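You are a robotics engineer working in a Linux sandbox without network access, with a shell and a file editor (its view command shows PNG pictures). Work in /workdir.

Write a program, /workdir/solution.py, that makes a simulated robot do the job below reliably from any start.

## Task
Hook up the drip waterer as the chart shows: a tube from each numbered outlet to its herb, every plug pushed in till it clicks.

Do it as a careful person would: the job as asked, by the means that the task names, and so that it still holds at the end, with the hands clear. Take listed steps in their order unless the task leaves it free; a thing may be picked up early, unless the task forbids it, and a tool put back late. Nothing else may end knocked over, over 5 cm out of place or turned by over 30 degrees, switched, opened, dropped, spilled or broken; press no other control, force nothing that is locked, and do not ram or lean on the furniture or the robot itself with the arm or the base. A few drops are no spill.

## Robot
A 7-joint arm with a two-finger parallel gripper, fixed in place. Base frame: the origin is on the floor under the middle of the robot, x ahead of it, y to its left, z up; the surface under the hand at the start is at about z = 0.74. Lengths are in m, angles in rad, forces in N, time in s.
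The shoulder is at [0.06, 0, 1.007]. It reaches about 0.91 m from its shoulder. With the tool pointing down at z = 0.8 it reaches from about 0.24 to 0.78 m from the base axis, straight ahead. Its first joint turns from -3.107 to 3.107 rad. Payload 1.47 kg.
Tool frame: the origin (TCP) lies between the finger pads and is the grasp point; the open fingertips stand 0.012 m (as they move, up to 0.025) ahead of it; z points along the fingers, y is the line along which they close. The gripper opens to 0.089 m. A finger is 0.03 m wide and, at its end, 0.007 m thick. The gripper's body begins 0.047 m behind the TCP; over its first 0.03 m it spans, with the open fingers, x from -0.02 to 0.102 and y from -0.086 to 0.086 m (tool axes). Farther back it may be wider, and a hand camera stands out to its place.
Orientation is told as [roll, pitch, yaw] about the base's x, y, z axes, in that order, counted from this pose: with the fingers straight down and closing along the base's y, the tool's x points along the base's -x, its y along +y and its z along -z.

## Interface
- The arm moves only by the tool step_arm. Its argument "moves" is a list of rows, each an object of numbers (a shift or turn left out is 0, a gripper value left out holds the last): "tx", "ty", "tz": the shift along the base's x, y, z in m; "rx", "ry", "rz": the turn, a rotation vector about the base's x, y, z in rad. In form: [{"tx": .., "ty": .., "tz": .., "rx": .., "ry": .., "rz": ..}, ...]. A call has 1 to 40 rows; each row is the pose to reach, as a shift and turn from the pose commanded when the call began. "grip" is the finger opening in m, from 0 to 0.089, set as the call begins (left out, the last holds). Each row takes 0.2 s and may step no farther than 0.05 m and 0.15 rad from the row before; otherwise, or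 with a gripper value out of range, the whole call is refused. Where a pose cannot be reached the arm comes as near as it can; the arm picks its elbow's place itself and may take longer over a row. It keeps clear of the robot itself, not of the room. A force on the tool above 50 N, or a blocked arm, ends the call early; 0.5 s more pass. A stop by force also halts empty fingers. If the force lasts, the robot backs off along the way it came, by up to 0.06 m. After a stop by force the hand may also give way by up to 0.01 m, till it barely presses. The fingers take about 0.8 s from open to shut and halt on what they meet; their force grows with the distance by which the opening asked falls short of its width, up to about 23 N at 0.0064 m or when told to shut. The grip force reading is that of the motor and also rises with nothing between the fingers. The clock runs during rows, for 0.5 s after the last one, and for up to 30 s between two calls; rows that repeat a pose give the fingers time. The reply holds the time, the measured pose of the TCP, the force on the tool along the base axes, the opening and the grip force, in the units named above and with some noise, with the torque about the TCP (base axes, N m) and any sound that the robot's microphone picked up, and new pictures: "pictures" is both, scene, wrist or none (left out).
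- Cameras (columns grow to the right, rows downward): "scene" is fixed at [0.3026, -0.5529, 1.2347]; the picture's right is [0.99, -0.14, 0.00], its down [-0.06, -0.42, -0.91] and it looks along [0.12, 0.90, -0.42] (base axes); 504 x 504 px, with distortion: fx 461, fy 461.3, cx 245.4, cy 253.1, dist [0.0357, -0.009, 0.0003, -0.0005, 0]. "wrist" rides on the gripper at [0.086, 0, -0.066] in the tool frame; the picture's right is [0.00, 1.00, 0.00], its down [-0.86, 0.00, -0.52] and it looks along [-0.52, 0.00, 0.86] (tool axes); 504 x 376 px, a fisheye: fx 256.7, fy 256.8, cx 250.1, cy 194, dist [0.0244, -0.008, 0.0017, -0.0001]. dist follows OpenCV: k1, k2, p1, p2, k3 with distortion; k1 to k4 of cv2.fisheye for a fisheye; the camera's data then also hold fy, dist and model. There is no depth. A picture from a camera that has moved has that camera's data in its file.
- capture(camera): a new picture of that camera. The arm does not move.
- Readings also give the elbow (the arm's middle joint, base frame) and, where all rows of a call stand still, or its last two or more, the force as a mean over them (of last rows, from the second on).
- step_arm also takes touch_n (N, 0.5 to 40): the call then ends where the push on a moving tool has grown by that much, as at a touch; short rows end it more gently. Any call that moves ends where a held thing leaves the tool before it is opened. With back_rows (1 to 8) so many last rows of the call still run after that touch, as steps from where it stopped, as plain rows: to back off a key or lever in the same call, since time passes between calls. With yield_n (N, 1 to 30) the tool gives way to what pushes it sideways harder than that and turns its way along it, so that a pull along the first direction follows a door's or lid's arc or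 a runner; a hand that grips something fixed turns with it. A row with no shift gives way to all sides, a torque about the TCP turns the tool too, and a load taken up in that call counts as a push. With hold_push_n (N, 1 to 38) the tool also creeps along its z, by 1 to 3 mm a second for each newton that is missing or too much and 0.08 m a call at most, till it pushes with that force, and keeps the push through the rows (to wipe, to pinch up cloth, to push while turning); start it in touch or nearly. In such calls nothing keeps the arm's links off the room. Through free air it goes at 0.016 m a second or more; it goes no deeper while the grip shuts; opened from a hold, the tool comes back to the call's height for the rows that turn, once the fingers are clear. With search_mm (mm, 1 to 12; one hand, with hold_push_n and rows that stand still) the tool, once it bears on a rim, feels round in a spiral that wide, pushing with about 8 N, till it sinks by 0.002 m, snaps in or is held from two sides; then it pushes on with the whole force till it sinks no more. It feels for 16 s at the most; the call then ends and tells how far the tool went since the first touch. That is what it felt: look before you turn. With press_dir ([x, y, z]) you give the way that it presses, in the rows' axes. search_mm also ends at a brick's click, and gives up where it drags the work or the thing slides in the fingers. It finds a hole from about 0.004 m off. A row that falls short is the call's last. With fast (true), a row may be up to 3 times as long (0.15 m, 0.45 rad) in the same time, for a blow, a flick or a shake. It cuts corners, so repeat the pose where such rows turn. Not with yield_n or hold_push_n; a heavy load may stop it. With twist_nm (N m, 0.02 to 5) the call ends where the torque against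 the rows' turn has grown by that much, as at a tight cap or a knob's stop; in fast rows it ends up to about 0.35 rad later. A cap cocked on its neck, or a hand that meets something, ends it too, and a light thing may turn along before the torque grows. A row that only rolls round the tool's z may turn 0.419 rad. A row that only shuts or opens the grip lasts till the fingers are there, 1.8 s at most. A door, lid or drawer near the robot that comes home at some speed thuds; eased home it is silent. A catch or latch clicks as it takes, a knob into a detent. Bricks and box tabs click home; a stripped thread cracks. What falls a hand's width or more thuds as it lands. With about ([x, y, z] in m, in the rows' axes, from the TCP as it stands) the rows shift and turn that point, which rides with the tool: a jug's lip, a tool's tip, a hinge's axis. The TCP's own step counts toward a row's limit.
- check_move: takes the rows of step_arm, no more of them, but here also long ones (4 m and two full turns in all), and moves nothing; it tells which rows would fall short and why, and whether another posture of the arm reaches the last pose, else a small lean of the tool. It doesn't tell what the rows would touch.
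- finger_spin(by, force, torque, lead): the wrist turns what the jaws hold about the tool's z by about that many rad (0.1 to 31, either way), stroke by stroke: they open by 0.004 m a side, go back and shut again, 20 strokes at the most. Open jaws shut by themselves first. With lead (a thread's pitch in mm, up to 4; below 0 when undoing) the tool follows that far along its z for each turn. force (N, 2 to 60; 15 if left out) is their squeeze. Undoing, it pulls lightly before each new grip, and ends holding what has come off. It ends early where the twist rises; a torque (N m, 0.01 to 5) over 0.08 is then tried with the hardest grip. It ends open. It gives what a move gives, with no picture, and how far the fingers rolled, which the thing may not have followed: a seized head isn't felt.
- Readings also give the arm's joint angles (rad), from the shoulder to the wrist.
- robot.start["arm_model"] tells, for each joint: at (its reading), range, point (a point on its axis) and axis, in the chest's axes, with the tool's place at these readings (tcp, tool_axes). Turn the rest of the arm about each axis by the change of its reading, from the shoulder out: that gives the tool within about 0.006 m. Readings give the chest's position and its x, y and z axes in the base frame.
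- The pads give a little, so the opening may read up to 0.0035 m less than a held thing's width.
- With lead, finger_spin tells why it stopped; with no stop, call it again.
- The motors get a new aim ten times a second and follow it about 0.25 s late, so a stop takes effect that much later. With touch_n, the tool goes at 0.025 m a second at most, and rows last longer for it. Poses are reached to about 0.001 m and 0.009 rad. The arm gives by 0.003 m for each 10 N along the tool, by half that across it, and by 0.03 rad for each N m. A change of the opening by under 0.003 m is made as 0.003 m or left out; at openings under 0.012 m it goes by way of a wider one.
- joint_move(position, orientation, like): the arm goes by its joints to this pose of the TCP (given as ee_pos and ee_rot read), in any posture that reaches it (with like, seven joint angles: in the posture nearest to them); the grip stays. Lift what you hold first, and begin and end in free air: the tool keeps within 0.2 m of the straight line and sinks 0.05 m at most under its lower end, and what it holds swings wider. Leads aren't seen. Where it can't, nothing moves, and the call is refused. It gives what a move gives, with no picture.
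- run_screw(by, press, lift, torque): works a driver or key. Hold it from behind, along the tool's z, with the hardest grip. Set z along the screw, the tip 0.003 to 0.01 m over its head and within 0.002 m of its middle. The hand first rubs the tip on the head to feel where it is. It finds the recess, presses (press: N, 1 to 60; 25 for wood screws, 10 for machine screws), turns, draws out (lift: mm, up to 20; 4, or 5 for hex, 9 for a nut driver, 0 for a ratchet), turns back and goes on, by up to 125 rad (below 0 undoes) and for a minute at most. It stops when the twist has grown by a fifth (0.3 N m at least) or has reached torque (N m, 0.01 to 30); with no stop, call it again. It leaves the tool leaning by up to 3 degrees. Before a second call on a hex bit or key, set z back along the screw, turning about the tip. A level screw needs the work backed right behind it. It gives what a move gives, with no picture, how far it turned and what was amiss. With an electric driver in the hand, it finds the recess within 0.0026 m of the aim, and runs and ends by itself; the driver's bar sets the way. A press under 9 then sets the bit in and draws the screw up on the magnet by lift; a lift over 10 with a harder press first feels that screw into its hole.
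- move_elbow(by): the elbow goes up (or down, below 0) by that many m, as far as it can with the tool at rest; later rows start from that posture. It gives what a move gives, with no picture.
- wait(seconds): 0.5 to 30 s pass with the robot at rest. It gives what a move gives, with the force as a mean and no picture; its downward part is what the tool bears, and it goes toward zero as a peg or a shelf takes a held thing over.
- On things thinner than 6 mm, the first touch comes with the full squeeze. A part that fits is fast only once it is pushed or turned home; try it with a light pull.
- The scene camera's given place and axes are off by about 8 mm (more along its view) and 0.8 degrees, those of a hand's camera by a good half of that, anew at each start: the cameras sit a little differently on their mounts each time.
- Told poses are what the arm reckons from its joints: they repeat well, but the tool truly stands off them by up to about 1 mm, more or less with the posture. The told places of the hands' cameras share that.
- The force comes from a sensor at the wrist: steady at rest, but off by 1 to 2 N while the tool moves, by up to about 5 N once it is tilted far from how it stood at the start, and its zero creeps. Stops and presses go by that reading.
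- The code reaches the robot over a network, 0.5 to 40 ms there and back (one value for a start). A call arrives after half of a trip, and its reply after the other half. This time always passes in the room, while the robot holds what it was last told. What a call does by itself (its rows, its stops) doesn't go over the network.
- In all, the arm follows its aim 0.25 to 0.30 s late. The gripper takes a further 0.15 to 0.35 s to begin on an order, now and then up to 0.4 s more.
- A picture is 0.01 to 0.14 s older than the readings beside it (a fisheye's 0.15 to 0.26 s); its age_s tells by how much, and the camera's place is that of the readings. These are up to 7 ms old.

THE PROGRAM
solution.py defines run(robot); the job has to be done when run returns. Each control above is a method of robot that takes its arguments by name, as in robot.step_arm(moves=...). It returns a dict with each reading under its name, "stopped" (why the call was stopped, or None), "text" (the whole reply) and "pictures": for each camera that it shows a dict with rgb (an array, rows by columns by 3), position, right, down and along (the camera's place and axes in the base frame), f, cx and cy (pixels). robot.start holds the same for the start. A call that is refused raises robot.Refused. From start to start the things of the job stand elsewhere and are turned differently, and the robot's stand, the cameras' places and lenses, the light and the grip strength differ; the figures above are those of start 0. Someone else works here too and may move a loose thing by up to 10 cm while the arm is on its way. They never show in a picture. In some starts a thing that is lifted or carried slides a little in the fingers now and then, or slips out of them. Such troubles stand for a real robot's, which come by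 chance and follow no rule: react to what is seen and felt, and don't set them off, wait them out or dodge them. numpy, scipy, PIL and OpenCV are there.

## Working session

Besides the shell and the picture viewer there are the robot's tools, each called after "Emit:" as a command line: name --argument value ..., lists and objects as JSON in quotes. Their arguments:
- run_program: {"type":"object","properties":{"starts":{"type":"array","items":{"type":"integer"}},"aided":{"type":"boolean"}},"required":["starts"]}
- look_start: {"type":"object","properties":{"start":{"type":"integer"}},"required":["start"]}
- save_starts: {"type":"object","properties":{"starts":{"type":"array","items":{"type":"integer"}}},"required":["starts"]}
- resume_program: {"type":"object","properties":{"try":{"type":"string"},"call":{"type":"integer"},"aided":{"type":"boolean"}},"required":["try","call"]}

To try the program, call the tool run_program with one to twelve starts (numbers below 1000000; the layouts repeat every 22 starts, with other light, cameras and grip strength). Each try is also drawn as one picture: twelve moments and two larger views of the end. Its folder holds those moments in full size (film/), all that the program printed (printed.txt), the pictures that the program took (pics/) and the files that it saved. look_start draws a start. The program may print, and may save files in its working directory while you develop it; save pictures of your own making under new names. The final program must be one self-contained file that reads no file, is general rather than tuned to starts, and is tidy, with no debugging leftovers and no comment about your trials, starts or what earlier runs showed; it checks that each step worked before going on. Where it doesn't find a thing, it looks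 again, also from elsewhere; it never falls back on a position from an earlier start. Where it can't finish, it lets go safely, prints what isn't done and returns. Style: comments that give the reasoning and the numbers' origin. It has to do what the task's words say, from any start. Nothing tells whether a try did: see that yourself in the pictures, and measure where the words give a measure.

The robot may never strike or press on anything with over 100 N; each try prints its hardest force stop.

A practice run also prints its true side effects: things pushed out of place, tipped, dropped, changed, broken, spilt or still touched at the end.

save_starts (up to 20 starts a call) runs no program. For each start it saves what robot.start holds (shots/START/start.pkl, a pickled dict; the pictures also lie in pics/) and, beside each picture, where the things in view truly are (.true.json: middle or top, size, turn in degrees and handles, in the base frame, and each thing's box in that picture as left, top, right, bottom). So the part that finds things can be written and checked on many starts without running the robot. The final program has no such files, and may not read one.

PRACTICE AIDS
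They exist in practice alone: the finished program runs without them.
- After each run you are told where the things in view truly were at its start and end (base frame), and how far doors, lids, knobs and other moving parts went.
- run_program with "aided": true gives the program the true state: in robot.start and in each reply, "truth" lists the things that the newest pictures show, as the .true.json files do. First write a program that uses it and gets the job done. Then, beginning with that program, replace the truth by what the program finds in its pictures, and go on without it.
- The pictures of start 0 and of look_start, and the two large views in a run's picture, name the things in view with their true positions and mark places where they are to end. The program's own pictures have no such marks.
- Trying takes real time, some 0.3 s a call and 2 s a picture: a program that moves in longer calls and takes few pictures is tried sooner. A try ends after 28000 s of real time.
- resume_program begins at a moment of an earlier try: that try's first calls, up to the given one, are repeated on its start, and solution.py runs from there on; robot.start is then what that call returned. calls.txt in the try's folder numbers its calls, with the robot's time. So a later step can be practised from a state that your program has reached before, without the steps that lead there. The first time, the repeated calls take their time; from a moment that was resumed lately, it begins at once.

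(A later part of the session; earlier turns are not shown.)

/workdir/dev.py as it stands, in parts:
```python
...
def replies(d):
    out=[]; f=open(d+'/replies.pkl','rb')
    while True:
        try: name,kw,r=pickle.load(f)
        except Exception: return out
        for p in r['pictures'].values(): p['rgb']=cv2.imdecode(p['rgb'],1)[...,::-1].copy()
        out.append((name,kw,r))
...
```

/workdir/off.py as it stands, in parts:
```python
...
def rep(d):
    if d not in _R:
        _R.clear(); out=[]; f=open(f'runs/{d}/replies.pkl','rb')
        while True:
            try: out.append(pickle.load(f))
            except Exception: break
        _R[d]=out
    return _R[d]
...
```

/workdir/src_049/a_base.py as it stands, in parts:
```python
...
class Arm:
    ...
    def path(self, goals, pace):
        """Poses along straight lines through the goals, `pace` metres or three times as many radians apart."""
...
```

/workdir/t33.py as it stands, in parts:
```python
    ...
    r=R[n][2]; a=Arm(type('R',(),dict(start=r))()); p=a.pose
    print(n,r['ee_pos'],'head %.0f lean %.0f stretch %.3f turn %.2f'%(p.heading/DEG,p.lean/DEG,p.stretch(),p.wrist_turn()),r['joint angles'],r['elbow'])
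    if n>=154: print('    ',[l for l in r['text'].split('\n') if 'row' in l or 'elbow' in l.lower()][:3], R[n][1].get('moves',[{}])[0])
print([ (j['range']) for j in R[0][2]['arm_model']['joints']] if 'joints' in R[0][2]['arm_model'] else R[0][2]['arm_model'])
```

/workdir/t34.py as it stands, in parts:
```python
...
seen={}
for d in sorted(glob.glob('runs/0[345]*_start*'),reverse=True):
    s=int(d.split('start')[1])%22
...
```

```bash
cd /workdir; ls runs/050_start82 | head -30; sed -n 140,175p runs/050_start82/calls.txt | cut -c1-220; grep -n "" runs/050_start82/log.txt | tail -40 | cut -c1-200
```

```text
calls.txt
film
film.png
log.txt
map01.png
map02.png
map03.png
map04.png
map05.png
pics
printed.txt
replies.pkl
solution.py
state01.pkl
state02.pkl
state03.pkl
state04.pkl
state05.pkl
140 440.0 s step_arm
141 449.4 s step_arm
142 453.0 s joint_move
143 457.1 s step_arm
144 458.9 s step_arm
145 460.9 s step_arm
146 463.5 s step_arm
147 464.7 s step_arm
148 466.0 s step_arm
149 473.4 s step_arm
150 474.3 s step_arm
151 476.1 s step_arm
152 477.2 s step_arm
153 478.4 s step_arm
154 479.2 s step_arm
155 479.9 s step_arm
156 480.7 s step_arm
157 481.5 s step_arm
158 482.2 s step_arm
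159 485.8 s wait
160 486.5 s step_arm
161 487.4 s move_elbow
162 488.7 s step_arm
163 489.5 s step_arm
164 490.4 s move_elbow
165 491.1 s step_arm
166 492.3 s step_arm
167 493.2 s step_arm
168 494.0 s step_arm
169 494.9 s move_elbow
170 495.6 s step_arm
171 496.8 s step_arm
172 497.7 s step_arm
173 498.5 s step_arm
174 499.4 s move_elbow
175 500.1 s step_arm
763:  #696 step n5   t997/1426 [0.0793, -0.2298, 0.8028] F [-0.2, -0.2, -0.4] o 0.0888 j [-0.9, -0.6, -0.7, 3.0, -0.7, 0.7, -1.0]  
764:  #697 move n0 {'by': 0.2}  t998/1427 [0.0793, -0.2298, 0.8028] F [-0.3, -0.1, -0.4] o 0.0888 j [-0.9, -0.6, -0.7, 3.0, -0.7, 0.7, -1.0]  
765:  #698 step n18 {'grip': 0.089} PIC t999/1428 [0.0793, -0.2298, 0.8028] F [-0.2, -0.2, -0.6] o 0.0888 j [-0.9, -0.6, -0.7, 3.0, -0.7, 0.7, -1.0]  
766:  #699 step n5   t1000/1429 [0.0793, -0.2298, 0.8028] F [-0.1, -0.2, -0.5] o 0.0888 j [-0.9, -0.6, -0.7, 3.0, -0.7, 0.7, -1.0]  
767:  #700 move n0 {'by': 0.2}  t1000/1430 [0.0793, -0.2298, 0.8028] F [-0.1, 0.0, -0.5] o 0.0888 j [-0.9, -0.6, -0.7, 3.0, -0.7, 0.7, -1.0]  
768:  #701 step n18 {'grip': 0.089} PIC t1001/1431 [0.0793, -0.2298, 0.8028] F [-0.2, -0.2, -0.4] o 0.0888 j [-0.9, -0.6, -0.7, 3.0, -0.7, 0.7, -1.0]  
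769:  #702 step n3  PIC t1002/1432 [0.0793, -0.2298, 0.8028] F [-0.2, -0.3, -0.5] o 0.0888 j [-0.9, -0.6, -0.7, 3.0, -0.7, 0.7, -1.0]  
770:  #703 step n18 {'grip': 0.089} PIC t1003/1434 [0.0793, -0.2298, 0.8028] F [0.0, -0.2, -0.3] o 0.0888 j [-0.9, -0.6, -0.7, 3.0, -0.7, 0.7, -1.0]  
771:  #704 step n5   t1004/1434 [0.0793, -0.2298, 0.8028] F [0.1, -0.2, -0.5] o 0.0888 j [-0.9, -0.6, -0.7, 3.0, -0.7, 0.7, -1.0]  
772:  #705 move n0 {'by': 0.2}  t1005/1435 [0.0793, -0.2298, 0.8028] F [-0.1, -0.2, -0.4] o 0.0888 j [-0.9, -0.6, -0.7, 3.0, -0.7, 0.7, -1.0]  
773:  #706 step n18 {'grip': 0.089} PIC t1006/1436 [0.0793, -0.2298, 0.8028] F [-0.1, -0.1, -0.3] o 0.0888 j [-0.9, -0.6, -0.7, 3.0, -0.7, 0.7, -1.0]  
774:  #707 step n3  PIC t1007/1437 [0.0793, -0.2298, 0.8028] F [-0.2, -0.1, -0.4] o 0.0888 j [-0.9, -0.6, -0.7, 3.0, -0.7, 0.7, -1.0]  
775:  #708 step n20 {'grip': 0.089} PIC t1008/1439 [0.0793, -0.2298, 0.8028] F [-0.1, -0.2, -0.4] o 0.0888 j [-0.9, -0.6, -0.7, 3.0, -0.7, 0.7, -1.0]  
776:  #709 step n5   t1008/1439 [0.0793, -0.2298, 0.8028] F [0.0, -0.2, -0.4] o 0.0888 j [-0.9, -0.6, -0.7, 3.0, -0.7, 0.7, -1.0]  
777:  #710 move n0 {'by': 0.2}  t1009/1440 [0.0792, -0.2298, 0.8028] F [-0.1, -0.1, -0.4] o 0.0888 j [-0.9, -0.6, -0.7, 3.0, -0.7, 0.7, -1.0]  
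778:  #711 step n20 {'grip': 0.089} PIC t1010/1441 [0.0793, -0.2298, 0.8028] F [-0.1, -0.3, -0.4] o 0.0888 j [-0.9, -0.6, -0.7, 3.0, -0.7, 0.7, -1.0]  
779:  #712 step n3  PIC t1011/1442 [0.0793, -0.2298, 0.8028] F [0.0, -0.2, -0.5] o 0.0888 j [-0.9, -0.6, -0.7, 3.0, -0.7, 0.7, -1.0]  
780:  #713 step n5   t1013/1445 [0.0793, -0.2298, 0.8028] F [-0.1, -0.2, -0.3] o 0.0888 j [-0.9, -0.6, -0.7, 3.0, -0.7, 0.7, -1.0]  
781:  #714 move n0 {'by': 0.2}  t1014/1445 [0.0793, -0.2298, 0.8028] F [0.0, -0.3, -0.3] o 0.0888 j [-0.9, -0.6, -0.7, 3.0, -0.7, 0.7, -1.0]  
782:  #715 step n19 {'grip': 0.089} PIC t1015/1447 [0.0792, -0.2298, 0.8028] F [-0.1, -0.3, -0.4] o 0.0888 j [-0.9, -0.6, -0.7, 3.0, -0.7, 0.7, -1.0]  
783:  #716 step n5   t1016/1447 [0.0793, -0.2298, 0.8028] F [0.0, -0.2, -0.5] o 0.0888 j [-0.9, -0.6, -0.7, 3.0, -0.7, 0.7, -1.0]  
784:  #717 move n0 {'by': 0.2}  t1016/1448 [0.0793, -0.2298, 0.8028] F [0.1, -0.3, -0.4] o 0.0888 j [-0.9, -0.6, -0.7, 3.0, -0.7, 0.7, -1.0]  
785:  #718 step n19 {'grip': 0.089} PIC t1017/1449 [0.0793, -0.2298, 0.8028] F [0.0, -0.2, -0.3] o 0.0888 j [-0.9, -0.6, -0.7, 3.0, -0.7, 0.7, -1.0]  
786:  #719 step n3  PIC t1018/1451 [0.0793, -0.2298, 0.8028] F [0.0, -0.3, -0.3] o 0.0888 j [-0.9, -0.6, -0.7, 3.0, -0.7, 0.7, -1.0]  
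787:  #720 step n20 {'grip': 0.089} PIC t1019/1452 [0.0793, -0.2298, 0.8028] F [-0.1, -0.2, -0.4] o 0.0888 j [-0.9, -0.6, -0.7, 3.0, -0.7, 0.7, -1.0]  
788:  #721 step n5   t1020/1453 [0.0793, -0.2298, 0.8028] F [-0.1, -0.2, -0.3] o 0.0888 j [-0.9, -0.6, -0.7, 3.0, -0.7, 0.7, -1.0]  
789:  #722 move n0 {'by': 0.2}  t1021/1453 [0.0793, -0.2298, 0.8028] F [0.0, -0.1, -0.3] o 0.0888 j [-0.9, -0.6, -0.7, 3.0, -0.7, 0.7, -1.0]  
790:  #723 step n20 {'grip': 0.089} PIC t1022/1455 [0.0793, -0.2298, 0.8028] F [0.0, -0.3, -0.4] o 0.0888 j [-0.9, -0.6, -0.7, 3.0, -0.7, 0.7, -1.0]  
791:  #724 step n3  PIC t1023/1456 [0.0793, -0.2298, 0.8028] F [0.1, -0.3, -0.5] o 0.0888 j [-0.9, -0.6, -0.7, 3.0, -0.7, 0.7, -1.0]  
792:  #725 step n21 {'grip': 0.089} PIC t1024/1458 [0.0793, -0.2298, 0.8028] F [0.0, -0.2, -0.5] o 0.0888 j [-0.9, -0.6, -0.7, 3.0, -0.7, 0.7, -1.0]  
793:  #726 step n5   t1024/1458 [0.0793, -0.2298, 0.8028] F [0.0, -0.2, -0.4] o 0.0888 j [-0.9, -0.6, -0.7, 3.0, -0.7, 0.7, -1.0]  
794:  #727 move n0 {'by': 0.2}  t1025/1459 [0.0793, -0.2298, 0.8028] F [0.1, -0.3, -0.4] o 0.0888 j [-0.9, -0.6, -0.7, 3.0, -0.7, 0.7, -1.0]  
795:  #728 step n21 {'grip': 0.089} PIC t1026/1460 [0.0793, -0.2298, 0.8028] F [-0.1, -0.2, -0.5] o 0.0888 j [-0.9, -0.6, -0.7, 3.0, -0.7, 0.7, -1.0]  
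796:  #729 step n3  PIC t1027/1462 [0.0793, -0.2298, 0.8028] F [0.0, -0.1, -0.5] o 0.0888 j [-0.9, -0.6, -0.7, 3.0, -0.7, 0.7, -1.0]  
797:SETBACK the boxes were not found again
798:  #730 step n3   t1029/1464 [0.0793, -0.2298, 0.8028] F [0.0, -0.2, -0.3] o 0.0888 j [-0.9, -0.6, -0.7, 3.0, -0.7, 0.7, -1.0]  
799:  #731 step n4   t1030/1464 [0.0793, -0.2298, 0.8028] F [0.0, -0.2, -0.4] o 0.0888 j [-0.9, -0.6, -0.7, 3.0, -0.7, 0.7, -1.0]  
800:  #732 step n5   t1031/1465 [0.0793, -0.2298, 0.8028] F [0.1, -0.3, -0.5] o 0.0888 j [-0.9, -0.6, -0.7, 3.0, -0.7, 0.7, -1.0]  
801:  #733 step n5   t1032/1466 [0.0793, -0.2298, 0.8028] F [0.0, -0.3, -0.5] o 0.0888 j [-0.9, -0.6, -0.7, 3.0, -0.7, 0.7, -1.0]  
802:  #734 step n6   t1032/1466 [0.0793, -0.2298, 0.8028] F [0.0, -0.3, -0.3] o 0.0888 j [-0.9, -0.6, -0.7, 3.0, -0.7, 0.7, -1.0]  
```

```bash
cd /workdir; grep -n -E "  #(14[0-9]|15[0-9]|16[0-3]) " runs/050_start82/log.txt | cut -c1-200; python - <<'E'
from off import *
R=rep('050_start82')
for n in range(146,162):
    r=R[n][2]; print(n, np.round(r['joint angles'],2), r['elbow'], r['ee_rot'], r['text'][:260].replace('\n',' | '))
import pickle
s=R[0][2]
print(s.get('arm_model'))
E
```

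```text
193:  #140 step n5 {'grip': 0.089} PIC t440/773 [0.6165, -0.3162, 1.023] F [-0.1, 0.4, -0.3] o 0.0888 j [-3.1, -0.8, 2.1, 1.1, 0.5, 1.5, 0.8]  
195:  #141 step n1   t449/787 [0.5863, -0.2986, 1.0232] F [0.2, 1.0, 0.3] o 0.0888 j [-2.9, -0.6, 2.1, 1.3, 0.5, 1.4, 0.8]  
196:  #142 join n0 {'position': [0.5863, -0.2986, 1.0232], 'orientation': [-0.002, 0.128, 1.56], 'like': [-0.5160714083469865, 0.2, 0.0, 1.8, 0.0, 1.3, 1.0652659433861782]}  t453/789 [0.5858, -0.2987,
200:  #143 step n16 {'grip': 0.089} PIC t457/793 [0.1646, -0.2869, 0.8959] F [0.1, 0.3, 0.2] o 0.0888 j [-0.6, -0.7, -0.7, 2.8, -0.3, 0.9, -1.0]  
202:  #144 step n6 {'grip': 0.016690583858594323}  t459/794 [0.239, -0.2897, 0.8961] F [-0.1, 0.1, 0.0] o 0.0168 j [-0.5, -0.4, -0.5, 2.6, -0.3, 0.9, -0.8]  
203:  #145 step n7   t461/795 [0.237, -0.2889, 0.7775] F [-0.1, 0.2, 0.0] o 0.0168 j [-0.4, -0.0, -0.7, 2.7, -0.0, 0.4, -0.9]  
204:  #146 step n11 {'touch_n': 3}  t464/800 [0.2384, -0.2895, 0.7652] F [0.1, 0.2, 0.3] o 0.0168 j [-0.4, 0.0, -0.6, 2.7, 0.1, 0.4, -1.0]  stopped in row 10: the force on the tool changed by as much 
206:  #147 step n1 {'grip': 0.0}  t465/804 [0.2384, -0.2895, 0.7652] F [0.0, 0.3, 0.0] o 0.0048 j [-0.4, 0.0, -0.6, 2.7, 0.1, 0.4, -1.0]  
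208:  #148 step n3 {'touch_n': 5}  t466/807 [0.2372, -0.2895, 0.7854] F [0.0, 0.2, -0.1] o 0.0048 j [-0.4, -0.1, -0.7, 2.7, -0.1, 0.5, -0.9]  
209:  #149 step n9 {'touch_n': 4}  t473/832 [0.0795, -0.2294, 0.7848] F [0.4, 0.5, 0.0] o 0.0048 j [-0.9, -0.5, -0.8, 3.0, -0.7, 0.6, -1.0]  
210:  #150 step n1 {'touch_n': 5}  t474/835 [0.0794, -0.229, 0.7762] F [0.3, 0.3, -0.1] o 0.0048 j [-0.9, -0.5, -0.8, 3.1, -0.7, 0.5, -1.0]  
211:  #151 step n5 {'touch_n': 3}  t476/841 [0.0795, -0.2296, 0.7699] F [0.2, 0.7, 1.9] o 0.0048 j [-0.9, -0.4, -0.8, 3.1, -0.7, 0.5, -1.0]  stopped in row 5: the force on the tool changed by as much 
212:  #152 step n1 {'grip': 0.014}  t477/846 [0.0795, -0.2298, 0.7704] F [0.2, -0.3, 1.0] o 0.0136 j [-0.9, -0.4, -0.8, 3.1, -0.7, 0.5, -1.0]  
213:  #153 step n3   t478/850 [0.079, -0.2289, 0.7997] F [0.2, 0.4, 0.1] o 0.014 j [-0.9, -0.6, -0.7, 3.0, -0.7, 0.7, -1.0]  
214:  #154 step n3   t479/852 [0.0793, -0.2298, 0.8029] F [0.1, 0.2, 0.0] o 0.014 j [-0.9, -0.6, -0.7, 3.0, -0.7, 0.7, -1.0]  
215:  #155 step n4   t480/855 [0.0792, -0.2298, 0.8028] F [0.1, 0.2, -0.1] o 0.014 j [-0.9, -0.6, -0.7, 3.0, -0.7, 0.7, -1.0]  
216:  #156 step n5   t481/857 [0.0792, -0.2298, 0.8028] F [0.2, 0.3, -0.1] o 0.014 j [-0.9, -0.6, -0.7, 3.0, -0.7, 0.7, -1.0]  
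217:  #157 step n5   t482/858 [0.0792, -0.2298, 0.8028] F [0.1, 0.3, -0.2] o 0.014 j [-0.9, -0.6, -0.7, 3.0, -0.7, 0.7, -1.0]  
218:  #158 step n6   t482/860 [0.0792, -0.2298, 0.8028] F [0.1, 0.3, -0.1] o 0.014 j [-0.9, -0.6, -0.7, 3.0, -0.7, 0.7, -1.0]  
219:  #159 wait n0 {'seconds': 3}  t486/869 [0.0792, -0.2298, 0.8028] F [-0.1, 0.3, 0.0] o 0.014 j [-0.9, -0.6, -0.7, 3.0, -0.7, 0.7, -1.0]  
220:  #160 step n5   t486/871 [0.0792, -0.2298, 0.8028] F [0.0, 0.2, -0.2] o 0.014 j [-0.9, -0.6, -0.7, 3.0, -0.7, 0.7, -1.0]  
221:  #161 move n0 {'by': 0.2}  t487/873 [0.0792, -0.2298, 0.8028] F [-0.1, 0.3, -0.1] o 0.014 j [-0.9, -0.6, -0.7, 3.0, -0.7, 0.7, -1.0]  
222:  #162 step n18 {'grip': 0.089} PIC t489/878 [0.0793, -0.2298, 0.8028] F [-0.1, 0.1, 0.0] o 0.0888 j [-0.9, -0.6, -0.7, 3.0, -0.7, 0.7, -1.0]  
223:  #163 step n5   t490/879 [0.0793, -0.2298, 0.8028] F [-0.2, 0.3, -0.2] o 0.0888 j [-0.9, -0.6, -0.7, 3.0, -0.7, 0.7, -1.0]  
146 [-0.36  0.04 -0.64  2.72  0.06  0.4  -1.  ] [0.098, -0.0479, 1.2981] [0.0, 0.0, 3.082] clock: 463.5 | ee_pos: [0.2384, -0.2895, 0.7652] | ee_rot: [0.0, 0.0, 3.082] | wrist_force: [0.1, 0.2, 0.3] | moment: [-0.03, -0.02, 0.02] | opening: 0.0168 | finger_force: 0.1 | joint angles: [-0.365, 0.037, -0.644, 2.717, 0.056, 0.396, -1.002] | elbow: [0.098, -0.0479, 1.29
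147 [-0.36  0.04 -0.64  2.72  0.06  0.4  -1.  ] [0.098, -0.0479, 1.2981] [0.0, 0.0, 3.082] clock: 464.7 | ee_pos: [0.2384, -0.2895, 0.7652] | ee_rot: [0.0, 0.0, 3.082] | wrist_force: [0.0, 0.3, 0.0] | mean force: [-0.06, 0.26, 0.11] | moment: [-0.04, 0.01, 0.02] | opening: 0.0048 | finger_force: 28.0 | joint angles: [-0.365, 0.037, -0.644, 2.717, 0.056, 0.396, -1.0
148 [-0.38 -0.06 -0.65  2.72 -0.08  0.47 -0.91] [0.0709, -0.0392, 1.3021] [0.0, 0.0, 3.082] clock: 466.0 | ee_pos: [0.2372, -0.2895, 0.7854] | ee_rot: [0.0, 0.0, 3.082] | wrist_force: [0.0, 0.2, -0.1] | moment: [-0.03, 0.0, 0.01] | opening: 0.0048 | finger_force: 27.6 | joint angles: [-0.38, -0.058, -0.654, 2.716, -0.077, 0.473, -0.906] | elbow: [0.0709, -0.0392, 1.
149 [-0.94 -0.54 -0.75  3.05 -0.66  0.61 -1.  ] [-0.0372, 0.073, 1.2788] [0.0, 0.0, 3.084] clock: 473.4 | ee_pos: [0.0795, -0.2294, 0.7848] | ee_rot: [0.0, 0.0, 3.084] | wrist_force: [0.4, 0.5, 0.0] | moment: [-0.05, 0.04, 0.01] | opening: 0.0048 | finger_force: 28.0 | joint angles: [-0.944, -0.536, -0.754, 3.049, -0.66, 0.606, -0.997] | elbow: [-0.0372, 0.073, 1.2
150 [-0.94 -0.48 -0.77  3.05 -0.67  0.55 -1.  ] [-0.0302, 0.061, 1.2839] [-0.002, 0.0, 3.082] clock: 474.3 | ee_pos: [0.0794, -0.229, 0.7762] | ee_rot: [-0.002, 0.0, 3.082] | wrist_force: [0.3, 0.3, -0.1] | moment: [-0.03, -0.01, 0.0] | opening: 0.0048 | finger_force: 28.3 | joint angles: [-0.937, -0.482, -0.773, 3.054, -0.67, 0.546, -0.997] | elbow: [-0.0302, 0.061, 
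151 [-0.92 -0.44 -0.79  3.05 -0.67  0.5  -1.  ] [-0.0239, 0.049, 1.288] [0.0, 0.0, 3.082] clock: 476.1 | ee_pos: [0.0795, -0.2296, 0.7699] | ee_rot: [0.0, 0.0, 3.082] | wrist_force: [0.2, 0.7, 1.9] | moment: [-0.03, 0.0, 0.02] | opening: 0.0048 | finger_force: 27.6 | joint angles: [-0.923, -0.435, -0.787, 3.054, -0.67, 0.501, -0.997] | elbow: [-0.0239, 0.049, 1.28
152 [-0.92 -0.44 -0.79  3.05 -0.67  0.5  -1.  ] [-0.0241, 0.05, 1.288] [0.0, 0.002, 3.082] clock: 477.2 | ee_pos: [0.0795, -0.2298, 0.7704] | ee_rot: [0.0, 0.002, 3.082] | wrist_force: [0.2, -0.3, 1.0] | mean force: [0.21, 0.0, 0.95] | moment: [-0.05, -0.02, 0.0] | opening: 0.0136 | finger_force: 0.0 | joint angles: [-0.923, -0.436, -0.787, 3.054, -0.67, 0.503, -0.
153 [-0.94 -0.64 -0.75  3.04 -0.66  0.72 -0.99] [-0.053, 0.095, 1.2651] [0.0, 0.0, 3.084] clock: 478.4 | ee_pos: [0.079, -0.2289, 0.7997] | ee_rot: [0.0, 0.0, 3.084] | wrist_force: [0.2, 0.4, 0.1] | mean force: [0.1, 0.84, 0.29] | moment: [-0.03, -0.01, 0.0] | opening: 0.014 | finger_force: 0.4 | joint angles: [-0.941, -0.637, -0.747, 3.04, -0.663, 0.716, -0.99] | e
154 [-0.94 -0.65 -0.74  3.04 -0.66  0.73 -0.99] [-0.0551, 0.097, 1.264] [0.0, 0.0, 3.084] clock: 479.2 | ee_pos: [0.0793, -0.2298, 0.8029] | ee_rot: [0.0, 0.0, 3.084] | wrist_force: [0.1, 0.2, 0.0] | moment: [-0.01, -0.02, -0.01] | opening: 0.014 | finger_force: 0.7 | joint angles: [-0.939, -0.649, -0.742, 3.035, -0.656, 0.731, -0.99] | elbow: [-0.0551, 0.097, 1.2
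155 [-0.94 -0.65 -0.74  3.04 -0.66  0.73 -0.99] [-0.0551, 0.097, 1.264] [-0.002, 0.0, 3.082] clock: 479.9 | ee_pos: [0.0792, -0.2298, 0.8028] | ee_rot: [-0.002, 0.0, 3.082] | wrist_force: [0.1, 0.2, -0.1] | moment: [-0.01, -0.02, 0.0] | opening: 0.014 | finger_force: 0.8 | joint angles: [-0.939, -0.648, -0.742, 3.035, -0.656, 0.731, -0.99] | elbow: [-0.0551, 0.097, 1
156 [-0.94 -0.65 -0.74  3.04 -0.66  0.73 -0.99] [-0.0551, 0.097, 1.264] [0.0, 0.0, 3.082] clock: 480.7 | ee_pos: [0.0792, -0.2298, 0.8028] | ee_rot: [0.0, 0.0, 3.082] | wrist_force: [0.2, 0.3, -0.1] | moment: [-0.02, -0.01, -0.01] | opening: 0.014 | finger_force: 0.1 | joint angles: [-0.939, -0.648, -0.742, 3.035, -0.656, 0.731, -0.99] | elbow: [-0.0551, 0.097, 1.
157 [-0.94 -0.65 -0.74  3.04 -0.66  0.73 -0.99] [-0.0551, 0.097, 1.264] [0.0, 0.0, 3.082] clock: 481.5 | ee_pos: [0.0792, -0.2298, 0.8028] | ee_rot: [0.0, 0.0, 3.082] | wrist_force: [0.1, 0.3, -0.2] | moment: [-0.01, -0.02, -0.01] | opening: 0.014 | finger_force: 0.6 | joint angles: [-0.939, -0.648, -0.742, 3.035, -0.656, 0.731, -0.99] | elbow: [-0.0551, 0.097, 1.
158 [-0.94 -0.65 -0.74  3.04 -0.66  0.73 -0.99] [-0.0551, 0.097, 1.264] [0.0, 0.0, 3.082] clock: 482.2 | ee_pos: [0.0792, -0.2298, 0.8028] | ee_rot: [0.0, 0.0, 3.082] | wrist_force: [0.1, 0.3, -0.1] | moment: [-0.01, -0.01, 0.0] | opening: 0.014 | finger_force: 0.1 | joint angles: [-0.939, -0.648, -0.742, 3.035, -0.656, 0.731, -0.99] | elbow: [-0.0551, 0.097, 1.26
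159 [-0.94 -0.65 -0.74  3.04 -0.66  0.73 -0.99] [-0.0551, 0.097, 1.264] [0.0, 0.0, 3.082] clock: 485.8 | ee_pos: [0.0792, -0.2298, 0.8028] | ee_rot: [0.0, 0.0, 3.082] | wrist_force: [-0.1, 0.3, 0.0] | mean force: [0.09, 0.29, -0.1] | moment: [-0.03, -0.04, -0.01] | opening: 0.014 | finger_force: 0.3 | joint angles: [-0.939, -0.648, -0.742, 3.035, -0.656, 0.73, -0.
160 [-0.94 -0.65 -0.74  3.04 -0.66  0.73 -0.99] [-0.0551, 0.097, 1.264] [0.0, 0.0, 3.082] clock: 486.5 | ee_pos: [0.0792, -0.2298, 0.8028] | ee_rot: [0.0, 0.0, 3.082] | wrist_force: [0.0, 0.2, -0.2] | moment: [-0.01, -0.02, 0.0] | opening: 0.014 | finger_force: 0.5 | joint angles: [-0.939, -0.648, -0.742, 3.035, -0.656, 0.731, -0.99] | elbow: [-0.0551, 0.097, 1.26
161 [-0.94 -0.65 -0.74  3.04 -0.66  0.73 -0.99] [-0.0551, 0.097, 1.264] [0.0, 0.0, 3.082] clock: 487.4 | ee_pos: [0.0792, -0.2298, 0.8028] | ee_rot: [0.0, 0.0, 3.082] | wrist_force: [-0.1, 0.3, -0.1] | moment: [-0.01, -0.04, -0.01] | opening: 0.014 | finger_force: 0.5 | joint angles: [-0.939, -0.648, -0.742, 3.035, -0.656, 0.731, -0.99] | elbow: [-0.0551, 0.097, 1
{'at': [1.15, -0.89151, -0.78313, 2.0745, -0.59097, 1.75126, -2.66931], 'range': [[-3.05433, 3.05433], [-2.02458, 2.05949], [-3.05433, 3.05433], [-0.05236, 3.15905], [-3.05433, 3.05433], [-1.65806, 3.10669], [-3.05433, 3.05433]], 'point': [[0.06, 0.0, 0.0], [0.06, 0.0, 0.0], [-0.0331, -0.2081, 0.1841], [0.0102, -0.2019, 0.213], [0.3198, -0.0928, 0.3379], [0.3198, -0.0928, 0.3379], [0.3875, -0.0582, 0.2409]], 'axis': [[0.0, 0.0, 1.0], [-0.9128, 0.4085, 0.0], [-0.3178, -0.7102, 0.6282], [-0.4659, 0.694, 0.5489], [0.8767, 0.4463, 0.1798], [-0.4538, 0.8911, 0.0009], [-0.0002, 0.0009, -1.0]], 'slides': [False, False, False, False, False, False, False], 'tcp': [0.3875, -0.0581, 0.0911], 'tool_axes':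 [[-1.0, 0.0012, 0.0002], [0.0012, 1.0, 0.0009], [-0.0002, 0.0009, -1.0]]}
```

```bash
cd /workdir; python - <<'E'
from off import *
R=rep('050_start82')
for n in (153,154,155,158,160,161,162):
    r=R[n][2]; t=r['text']; print(n, t[t.find('chest axes'):][60:500].replace('\n',' | '))
# stretch / radius / elbow statistics over all dev runs with replies
import glob,os
rows=[]
for d in sorted(glob.glob('runs/0[345]*_start*')):
    if not os.path.exists(d+'/replies.pkl'): continue
    try: R=rep(d[5:])
    except Exception as e: continue
    bad=0
    for n,x in enumerate(R):
        r=x[2]
        if not isinstance(r,dict) or 'joint angles' not in r: continue
        t=r.get('text','')
        if "robot's body" in t or 'robot itself' in t:
            bad+=1
            if bad<3: print(d,n,np.round(r['ee_pos'],3),np.round(r['joint angles'],2),r['elbow'])
E
```

```text
153 0]]
154 0]]
155 0]]
158 0]]
160 0]]
161 0]]
162 0]]
runs/038_start61 51 [-0.129 -0.389  0.963] [-0.48 -2.01 -1.07  2.57 -1.67  1.63  0.36] [-0.2049, 0.087, 0.904]
runs/044_start86 45 [-0.208  0.262  1.118] [ 1.72  1.7   2.83  1.97 -1.42  2.71  1.21] [-0.0001, 0.2909, 1.0189]
runs/044_start86 48 [-0.208  0.262  1.118] [ 1.72  1.7   2.83  1.97 -1.42  2.71  1.21] [0.0009, 0.2909, 1.0189]
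runs/050_start67 2 [0.409 0.18  1.124] [-0.96 -0.87  0.91  1.91  0.59  1.65  0.48] [-0.0231, 0.1909, 1.2201]
runs/050_start82 154 [ 0.079 -0.23   0.803] [-0.94 -0.65 -0.74  3.04 -0.66  0.73 -0.99] [-0.0551, 0.097, 1.264]
runs/050_start82 155 [ 0.079 -0.23   0.803] [-0.94 -0.65 -0.74  3.04 -0.66  0.73 -0.99] [-0.0551, 0.097, 1.264]
runs/050_start85 342 [-0.109 -0.388  0.97 ] [-0.49 -2.   -1.06  2.62 -1.66  1.6   0.41] [-0.2058, 0.0888, 0.907]
```

```bash
cd /workdir; python - <<'E'
from off import *
R=rep('050_start82')
for n in (154,155,161,162):
    r=R[n][2]; t=r['text']; print(n, repr(r['stopped']), t[-420:].replace('\n',' | '))
R=rep('050_start67'); print(R[2][2]['text'][-400:]); print(R[2][1])
R=rep('050_start85'); print(R[342][2]['text'][-400:])
E
grep -n -E "  #(33[6-9]|34[0-9]) " runs/050_start85/log.txt | cut -c1-200;  grep -n -E "  #[0-9] " runs/050_start67/log.txt | cut -c1-200
```

```text
154 None 01] | opening: 0.014 | finger_force: 0.7 | joint angles: [-0.939, -0.649, -0.742, 3.035, -0.656, 0.731, -0.99] | elbow: [-0.0551, 0.097, 1.264] | out of reach, approached as far as the arm can: row 1 (row 1: the arm would meet the robot's body; short by 0.032 m and 0.0 rad) | joints allow a turn about the tool's z of: [0.0, -1.745] | chest position: [-0.0, 0.0, 1.007] | chest axes: [[1.0, 0.0, 0.0], [0.0, 1.0, 0.0], [0.0, 0.0, 1.0]]
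155 None .0] | opening: 0.014 | finger_force: 0.8 | joint angles: [-0.939, -0.648, -0.742, 3.035, -0.656, 0.731, -0.99] | elbow: [-0.0551, 0.097, 1.264] | out of reach, approached as far as the arm can: row 1 (row 1: the arm would meet the robot's body; short by 0.033 m and 0.0 rad) | joints allow a turn about the tool's z of: [0.0, -1.745] | chest position: [-0.0, 0.0, 1.007] | chest axes: [[1.0, 0.0, 0.0], [0.0, 1.0, 0.0], [0.0, 0.0, 1.0]]
161 None clock: 487.4 | ee_pos: [0.0792, -0.2298, 0.8028] | ee_rot: [0.0, 0.0, 3.082] | wrist_force: [-0.1, 0.3, -0.1] | moment: [-0.01, -0.04, -0.01] | opening: 0.014 | finger_force: 0.5 | joint angles: [-0.939, -0.648, -0.742, 3.035, -0.656, 0.731, -0.99] | elbow: [-0.0551, 0.097, 1.264] | out of reach, approached as far as the arm can: row 1 | chest position: [-0.0, 0.0, 1.007] | chest axes: [[1.0, 0.0, 0.0], [0.0, 1.0, 0.0], [0.0, 0.0, 1.0]]
162 None 01] | opening: 0.0888 | finger_force: 0.0 | joint angles: [-0.939, -0.648, -0.742, 3.035, -0.656, 0.73, -0.99] | elbow: [-0.0551, 0.097, 1.264] | out of reach, approached as far as the arm can: row 1 (row 1: the arm would meet the robot's body; short by 0.042 m and 0.0 rad) | joints allow a turn about the tool's z of: [0.0, -1.745] | chest position: [-0.0, 0.0, 1.007] | chest axes: [[1.0, 0.0, 0.0], [0.0, 1.0, 0.0], [0.0, 0.0, 1.0]]
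8
finger_force: 0.0
joint angles: [-0.962, -0.873, 0.911, 1.913, 0.59, 1.651, 0.483]
elbow: [-0.0231, 0.1909, 1.2201]
out of reach, approached as far as the arm can: row 2 (row 2: the arm would meet the robot's body; short by 0.009 m and 0.105 rad)
joints allow a turn about the tool's z of: [0.0, 0.0]
chest position: [0.0, 0.0, 1.007]
chest axes: [[1.0, 0.0, 0.0], [0.0, 1.0, 0.0], [0.0, 0.0, 1.0]]
{'moves': [{'tx': -0.0004004639795589515, 'ty': 0.010249647649166221, 'tz': -0.0009115803166896974, 'rx': -0.0044084408334609405, 'ry': -0.0056504255645904175, 'rz': 0.11608821550646567}, {'tx': -0.0011800771251551656, 'ty': 0.020655400800762197, 'tz': -0.00221689366510347, 'rx': -0.00863982161897348, 'ry': -0.012570942206727517, 'rz': 0.23689787965335354}, {'tx': -0.001959690270751435, 'ty': 0.031061153952358228, 'tz': -0.0035222070135172423, 'rx': -0.01206452528906919, 'ry': -0.02004773707307929, 'rz': 0.35769999263538144}, {'tx': -0.0027393034163476493, 'ty': 0.041466907103954204, 'tz': -0.004827520361931015, 'rx': -0.01464316504756971, 'ry': -0.028035952678016878, 'rz': 0.4784905153268992}, {'tx': -0.003518916561943919, 'ty': 0.051872660255550235, 'tz': -0.006132833710344787, 'rx': -0.016335783166226258, 'ry': -0.03649007499069129, 'rz': 0.5992652925172193}, {'tx': -0.004298529707540133, 'ty': 0.06227841340714621, 'tz': -0.00743814705875856, 'rx': -0.017101645927738163, 'ry': -0.04536369481585469, 'rz': 0.7200200093881125}, {'tx': -0.004298529707540133, 'ty': 0.06227841340714621, 'tz': -0.00743814705875856, 'rx': -0.017101645927738163, 'ry': -0.04536369481585469, 'rz': 0.7200200093881125}, {'tx': -0.004298529707540133, 'ty': 0.06227841340714621, 'tz': -0.00743814705875856, 'rx': -0.017101645927738163, 'ry': -0.04536369481585469, 'rz': 0.7200200093881125}], 'grip': 0.089, 'pictures':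 'wrist'}
oint angles: [-0.487, -2.004, -1.058, 2.616, -1.66, 1.599, 0.41]
elbow: [-0.2058, 0.0888, 0.907]
out of reach, approached as far as the arm can: row 12 (row 12: the arm would meet the robot's body; short by 0.015 m and 0.0 rad)
joints allow a turn about the tool's z of: [2.618, -0.349]
chest position: [-0.0002, -0.0001, 1.0071]
chest axes: [[1.0, -0.0001, 0.0], [0.0001, 1.0, 0.0], [0.0, 0.0, 1.0]]
486:  #336 step n1   t1151/2251 [0.572, -0.3306, 1.0237] F [0.0, 1.5, 0.2] o 0.0883 j [-2.9, -0.8, 1.8, 1.3, 0.7, 1.5, 0.6]  
487:  #337 join n0 {'position': [0.572, -0.3306, 1.0237], 'orientation': [-0.003, 0.127, 1.572], 'like': [-0.5733486370881636, 0.2, 0.0, 1.8, 0.0, 1.3, 0.9958640387458403]}  t1154/2253 [0.5728, -0.330
488:  #338 step n7 {'grip': 0.089} PIC t1156/2255 [0.7076, -0.265, 0.9506] F [-0.2, 0.9, 0.0] o 0.0883 j [-0.1, 0.8, -0.2, 1.1, -0.3, 1.2, 1.4]  
489:  #339 step n8 {'grip': 0.089} PIC t1158/2257 [0.6046, -0.1402, 0.9417] F [-0.1, 0.8, 0.2] o 0.0883 j [0.3, 0.4, -0.3, 1.8, -0.8, 1.1, 2.0]  
490:  #340 step n10 {'grip': 0.089} PIC t1161/2260 [0.4356, -0.326, 0.9559] F [0.0, 0.7, -0.1] o 0.0883 j [-0.0, -0.1, -0.6, 2.2, -0.5, 0.8, 1.3]  
491:  #341 step n8 {'grip': 0.089} PIC t1163/2262 [0.316, -0.3743, 0.9411] F [-0.4, 1.0, 0.0] o 0.0883 j [-0.3, -0.3, -0.5, 2.6, -1.5, 0.7, 1.9]  
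492:  #342 step n16 {'grip': 0.089} PIC t1168/2266 [-0.1093, -0.3881, 0.9704] F [0.2, 0.9, -0.2] o 0.0883 j [-0.5, -2.0, -1.1, 2.6, -1.7, 1.6, 0.4]  
493:  #343 step n2   t1169/2266 [-0.1185, -0.4114, 1.0206] F [0.1, 0.9, -0.1] o 0.0883 j [-0.4, -1.7, -1.0, 2.5, -1.5, 1.4, 0.4]  
494:  #344 join n0 {'position': [-0.1185, -0.4114, 1.0206], 'orientation': [0.002, 0.658, 1.572], 'like': [-1.9801679238285148, 0.2, 0.0, 1.8, 0.0, 1.3, -0.40935219793316385]}  t1172/2268 [-0.1186, -0
495:  #345 step n5 {'grip': 0.089} PIC t1174/2270 [-0.1588, -0.3631, 0.9467] F [-0.2, 0.8, 0.1] o 0.0883 j [-1.8, -0.4, -0.4, 2.7, 0.5, 0.4, -1.1]  
500:  #346 step n21 {'grip': 0.089} PIC t1189/2290 [-0.0752, -0.2014, 0.8951] F [0.1, 1.1, 0.1] o 0.0883 j [-2.6, -1.0, 0.6, 2.9, 0.4, 1.0, 0.8]  
502:  #347 step n6 {'grip': 0.021}  t1191/2291 [-0.1479, -0.1955, 0.8955] F [0.1, 1.0, -0.2] o 0.0211 j [-2.7, -0.6, 0.3, 2.8, 0.2, 1.0, 0.6]  
503:  #348 step n6   t1193/2292 [-0.1476, -0.1956, 0.7773] F [-0.1, 1.1, 0.1] o 0.0211 j [-2.7, -0.2, 0.4, 2.9, 0.2, 0.4, 0.7]  
504:  #349 step n11 {'touch_n': 3}  t1195/2294 [-0.1481, -0.1946, 0.7652] F [0.0, 0.7, -0.1] o 0.0211 j [-2.7, -0.1, 0.3, 2.9, 0.1, 0.4, 0.7]  stopped in row 10: the force on the tool changed by as mu
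1:  #1 step n20 {'grip': 0.089}  t5/3 [0.4097, 0.168, 1.125] F [-0.1, -0.1, 0.2] o 0.0888 j [-0.9, -0.8, 0.9, 1.9, 0.5, 1.6, 0.6]  
2:  #2 step n8 {'grip': 0.089} PIC t6/5 [0.4094, 0.1795, 1.1244] F [0.0, 0.0, -0.1] o 0.0888 j [-1.0, -0.9, 0.9, 1.9, 0.6, 1.7, 0.5]  
3:  #3 step n1   t6/6 [0.4094, 0.1793, 1.1243] F [-0.1, -0.1, 0.0] o 0.0888 j [-1.0, -0.9, 0.9, 1.9, 0.6, 1.7, 0.5]  
4:  #4 join n0 {'position': [0.4094, 0.1793, 1.1243], 'orientation': [0.0, 0.167, 2.554], 'like': [0.4741243922726899, 0.2, 0.0, 1.8, 0.0, 1.3, 1.0617170458624834]}  t9/7 [0.4096, 0.1794, 1.1245] F [-
5:  #5 step n7 {'grip': 0.089} PIC t11/10 [0.4055, 0.2304, 1.1173] F [-0.2, 0.0, 0.2] o 0.0888 j [0.7, -0.3, -0.0, 2.0, -0.1, 1.3, 0.7]  
6:  #6 step n7 {'grip': 0.089} PIC t13/12 [0.4118, 0.0509, 1.0978] F [-0.2, 0.0, 0.2] o 0.0888 j [0.6, -0.5, -0.3, 2.1, -0.2, 1.4, 0.3]  
7:  #7 step n13 {'grip': 0.089} PIC t16/15 [0.4125, 0.4518, 1.0982] F [-0.1, -0.1, 0.0] o 0.0888 j [0.9, 0.3, 0.1, 1.3, -0.1, 1.5, 0.9]  
8:  #8 step n5 {'grip': 0.089} PIC t20/21 [0.3835, 0.5534, 1.0243] F [-0.1, 0.1, 0.5] o 0.0888 j [1.1, 0.6, 0.0, 1.1, -0.1, 1.4, 1.1]  
9:  #9 step n5 {'grip': 0.089} PIC t21/23 [0.2839, 0.5059, 1.0006] F [-0.2, -0.1, 0.1] o 0.0888 j [1.3, 0.2, 0.0, 1.8, -0.6, 1.1, 1.6]  
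```

```bash
cd /workdir; cp -r src src_050; cat src/d_boxes.py | sed -n 1,75p; grep -n "boxes" src/i_job.py src/g_grasp.py src/h_bench.py src/e_tubes.py | cut -c1-170
```

```text
# ---------------------------------------------------------------- the waterer and the herb boxes

class Socket:
    def __init__(self, box, offset, name):
        self.box, self.offset, self.name = box, offset, name
        self.plugged = False    # a plug has clicked home in it, and is still seen there

    @property
    def mouth(self):
        return self.box.frame.to_base([0, self.offset, SOCKET_Z])

    @property
    def heading(self):
        return self.box.frame.heading

    def seated_plug(self):
        plug = Plug(self.mouth - ahead(self.heading) * BODY / 2, self.heading)
        plug.socket = self
        return plug


class Box:
    """A row of sockets on a body. The frame lies in the middle of the mouths and faces into them."""

    def __init__(self, name, count, spacing, width, depth, front, height):
        self.name, self.width, self.depth, self.top = name, width, depth, TABLE + height
        self.front_depth, self.front_top = front[0], TABLE + front[1]       # the low part before the tank or plants
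        # From left to right, which is how the waterer's outlets are numbered.
        self.sockets = [Socket(self, ((count - 1) / 2 - k) * spacing, f'outlet {k + 1}') for k in range(count)]
        self.offsets = np.array([socket.offset for socket in self.sockets])
        self.frame = None

    def blocks(self):
        """Lowest and highest corner of the blocks that make up the box, in its own frame."""
        half, floor = self.width / 2, SOCKET_Z - CUBE / 2
        return ([([CUBE, -half, TABLE], [self.depth, half, self.front_top]),
                 ([self.front_depth, -half, TABLE], [self.depth, half, self.top])]
                + [([-0.045 * s.plugged, s.offset - CUBE / 2, floor], [CUBE, s.offset + CUBE / 2, floor + CUBE])
                   for s in self.sockets])

    def distance(self, points, from_above=False):
        """To the box and the plugs in it; `from_above` counts the room under an overhang as taken."""
        local, gaps = self.frame.to_local(points), []
        for low, high in self.blocks():
            low = at_height(low, TABLE - 1) if from_above else low
            gaps.append(norm(np.maximum(np.maximum(low - local, local - high), 0)))
        return np.min(gaps, axis=0)


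def make_boxes():
    return [Box('waterer', 5, 0.04, 0.21, 0.184, (0.05, 0.090), 0.140),
            Box('long herb box', 3, 0.11, 0.34, 0.154, (0.07, 0.102), 0.165),
            Box('short herb box', 2, 0.12, 0.245, 0.154, (0.07, 0.102), 0.165)]


def cube_contrast(views, frame, offsets, shifts):
    """Brightness step across the outline of the black socket cubes, for each shift (u, v, turn) of the frame."""
    along = np.array([-0.006, -0.003, 0.0, 0.003, 0.006])
    total, count = np.zeros(len(shifts)), 0
    cos, sin = np.cos(shifts[:, 2:]), np.sin(shifts[:, 2:])
    for view in views:
        eye = frame.to_local(view.pos)
        gap = max(0.0007, 1.3 * (eye[2] - SOCKET_Z) / view.focal[0])
        pairs = []
        for v, normal in itertools.product(offsets, np.array([[-1.0, 0, 0], [0, 1, 0], [0, -1, 0]])):
            edge = np.array([CUBE / 2, v, SOCKET_Z]) + normal * CUBE / 2
            if norm((eye - edge)[:2]) < 1.1 * (eye[2] - SOCKET_Z):
                # A face that is turned toward the camera ends at its lower edge.
                edge = edge + UP * CUBE / 2 * (-1 if (eye - edge) @ normal > 0 else 1)
                points = edge + along[:, None] * np.cross(normal, UP)
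                pairs += list(np.stack([points - normal * gap, points + normal * gap], 1))
        if pairs:
            u, v, z = np.reshape(pairs, (-1, 3)).T
src/i_job.py:22:        if plug.hidden or plug.troubles > 2 * in_the_air(plug) or plan_plug_grasp(plug, socket, bench.boxes) is None:
src/i_job.py:55:        """Of each tube the plug that lies farther in a direction, from the tube nearest the boxes outward."""
src/i_job.py:69:                # The long links take the tubes nearest the boxes, which would else be left under their loops.
src/i_job.py:165:            if norm(arm.force - arm.unloaded) > 1.5 and room_for(OPEN_HAND, lower, self.bench.boxes) > 0.01:
src/i_job.py:171:        boxes = self.bench.boxes
src/i_job.py:172:        view = self.look_closely(plug, plan_plug_grasp(plug, socket, boxes))
src/i_job.py:173:        pose, flat = plan_plug_grasp(plug, socket, boxes), lies_flat(plug)
src/i_job.py:191:            pose = plan_plug_grasp(plug, socket, self.bench.boxes)
src/i_job.py:218:                      (0.085 - np.min([box.distance(centres, from_above=True) for box in bench.boxes], axis=0)) * 25,
src/i_job.py:268:                                  for lean in (0, 25) for roll in (0, 12, -12)], bench.boxes)
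src/i_job.py:285:                                  for heading in (way, wrap(way + np.pi)) for lean in (0, 20, 40)], bench.boxes)
src/i_job.py:292:                      | (np.min([box.distance(ends, True) for box in bench.boxes], axis=0) < 0.07)
src/i_job.py:324:        poses = [pose for pose in poses if room_for(HAND, pose, self.bench.boxes) > 0.002]
src/i_job.py:391:        return point, *min(runs, key=lambda run: sum(min(easiest([pose], bench.boxes)[0], 9) for pose in run))
src/i_job.py:434:        cost, way = min((awkwardness(pose(0.02, now + turn), self.bench.boxes) + abs(turn), now + turn)
src/i_job.py:462:            room = min(box.distance(at_height(point, SOCKET_Z)) for box in bench.boxes)
src/i_job.py:598:        hold.roll = insertion_roll(hold, socket, self.bench.boxes)[1]
src/g_grasp.py:30:def room_for(hand, pose, boxes):
src/g_grasp.py:31:    return min(box.distance(pose.pos + hand @ pose.axes.T, from_above=True).min() for box in boxes)
src/g_grasp.py:40:def awkwardness(pose, boxes):
src/g_grasp.py:44:    room = room_for(HAND, pose, boxes)
src/g_grasp.py:147:def insertion_roll(hold, socket, boxes):
src/g_grasp.py:154:        options.append((max(awkwardness(pose, boxes) for pose in poses) + 0.6 * abs(roll), roll))
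src/g_grasp.py:160:def suitable_leans(socket, boxes):
src/g_grasp.py:167:            options.append((weakness + insertion_roll(Hold(grasp_pose(plug, lean), plug), socket, boxes)[0], lean))
src/g_grasp.py:171:def plan_plug_grasp(plug, socket, boxes):
src/g_grasp.py:175:    poses = [(cost, grasp_pose(plug, lean)) for cost, lean in suitable_leans(socket, boxes)]
src/g_grasp.py:176:    options = [(cost + awkwardness(pose, boxes), pose) for cost, pose in poses if pose and abs(plug.pitch) < 40 * DEG]
src/g_grasp.py:186:def easiest(poses, boxes):
src/g_grasp.py:188:    return min(((awkwardness(p, boxes) + p.lean + 2 * abs(p.roll) + 0.05 * abs(p.wrist_turn()), p) for p in poses),
src/h_bench.py:15:        self.arm, self.mount, self.boxes = arm, np.zeros(6), make_boxes()
src/h_bench.py:16:        self.row = None         # frame at the middle outlet, facing the row of boxes
src/h_bench.py:31:        while pose.pos[2] < FREE_Z and room_for(OPEN_HAND, pose, self.boxes) < 0.025:
src/h_bench.py:48:        """The tubes lie in front of the boxes and along them, which tells where to look for those."""
src/h_bench.py:58:                if self.place_boxes(views + self.sweep([(0, -0.2), (0, 0.2)], 1.17), views):
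src/h_bench.py:60:                    self.row = Frame(self.boxes[0].frame.origin, bearing(ends[-1] - ends[0]) - np.pi / 2)
src/h_bench.py:63:        raise Setback('the waterer and the herb boxes were not found')
src/h_bench.py:65:    def place_boxes(self, views, kept=None):
src/h_bench.py:68:            if find_boxes(views, self.row, self.boxes):
src/h_bench.py:76:        return [socket for box in self.boxes for socket in box.sockets]
src/h_bench.py:79:        """The first look round: the boxes, the camera's own place, the tubes and the chart."""
src/h_bench.py:110:        return min(box.distance(point) for box in self.boxes) < 0.004
src/h_bench.py:113:        """Finds the boxes, all ten plugs and the tubes between them anew."""
src/h_bench.py:117:        if not self.place_boxes(views):
src/h_bench.py:118:            raise Setback('the boxes were not found again')
src/h_bench.py:131:            link_plugs(Tracer(self.survey, self.boxes), plugs, self.recognise(plugs))
src/e_tubes.py:13:    def __init__(self, survey, boxes):
src/e_tubes.py:18:        for box in boxes:
```

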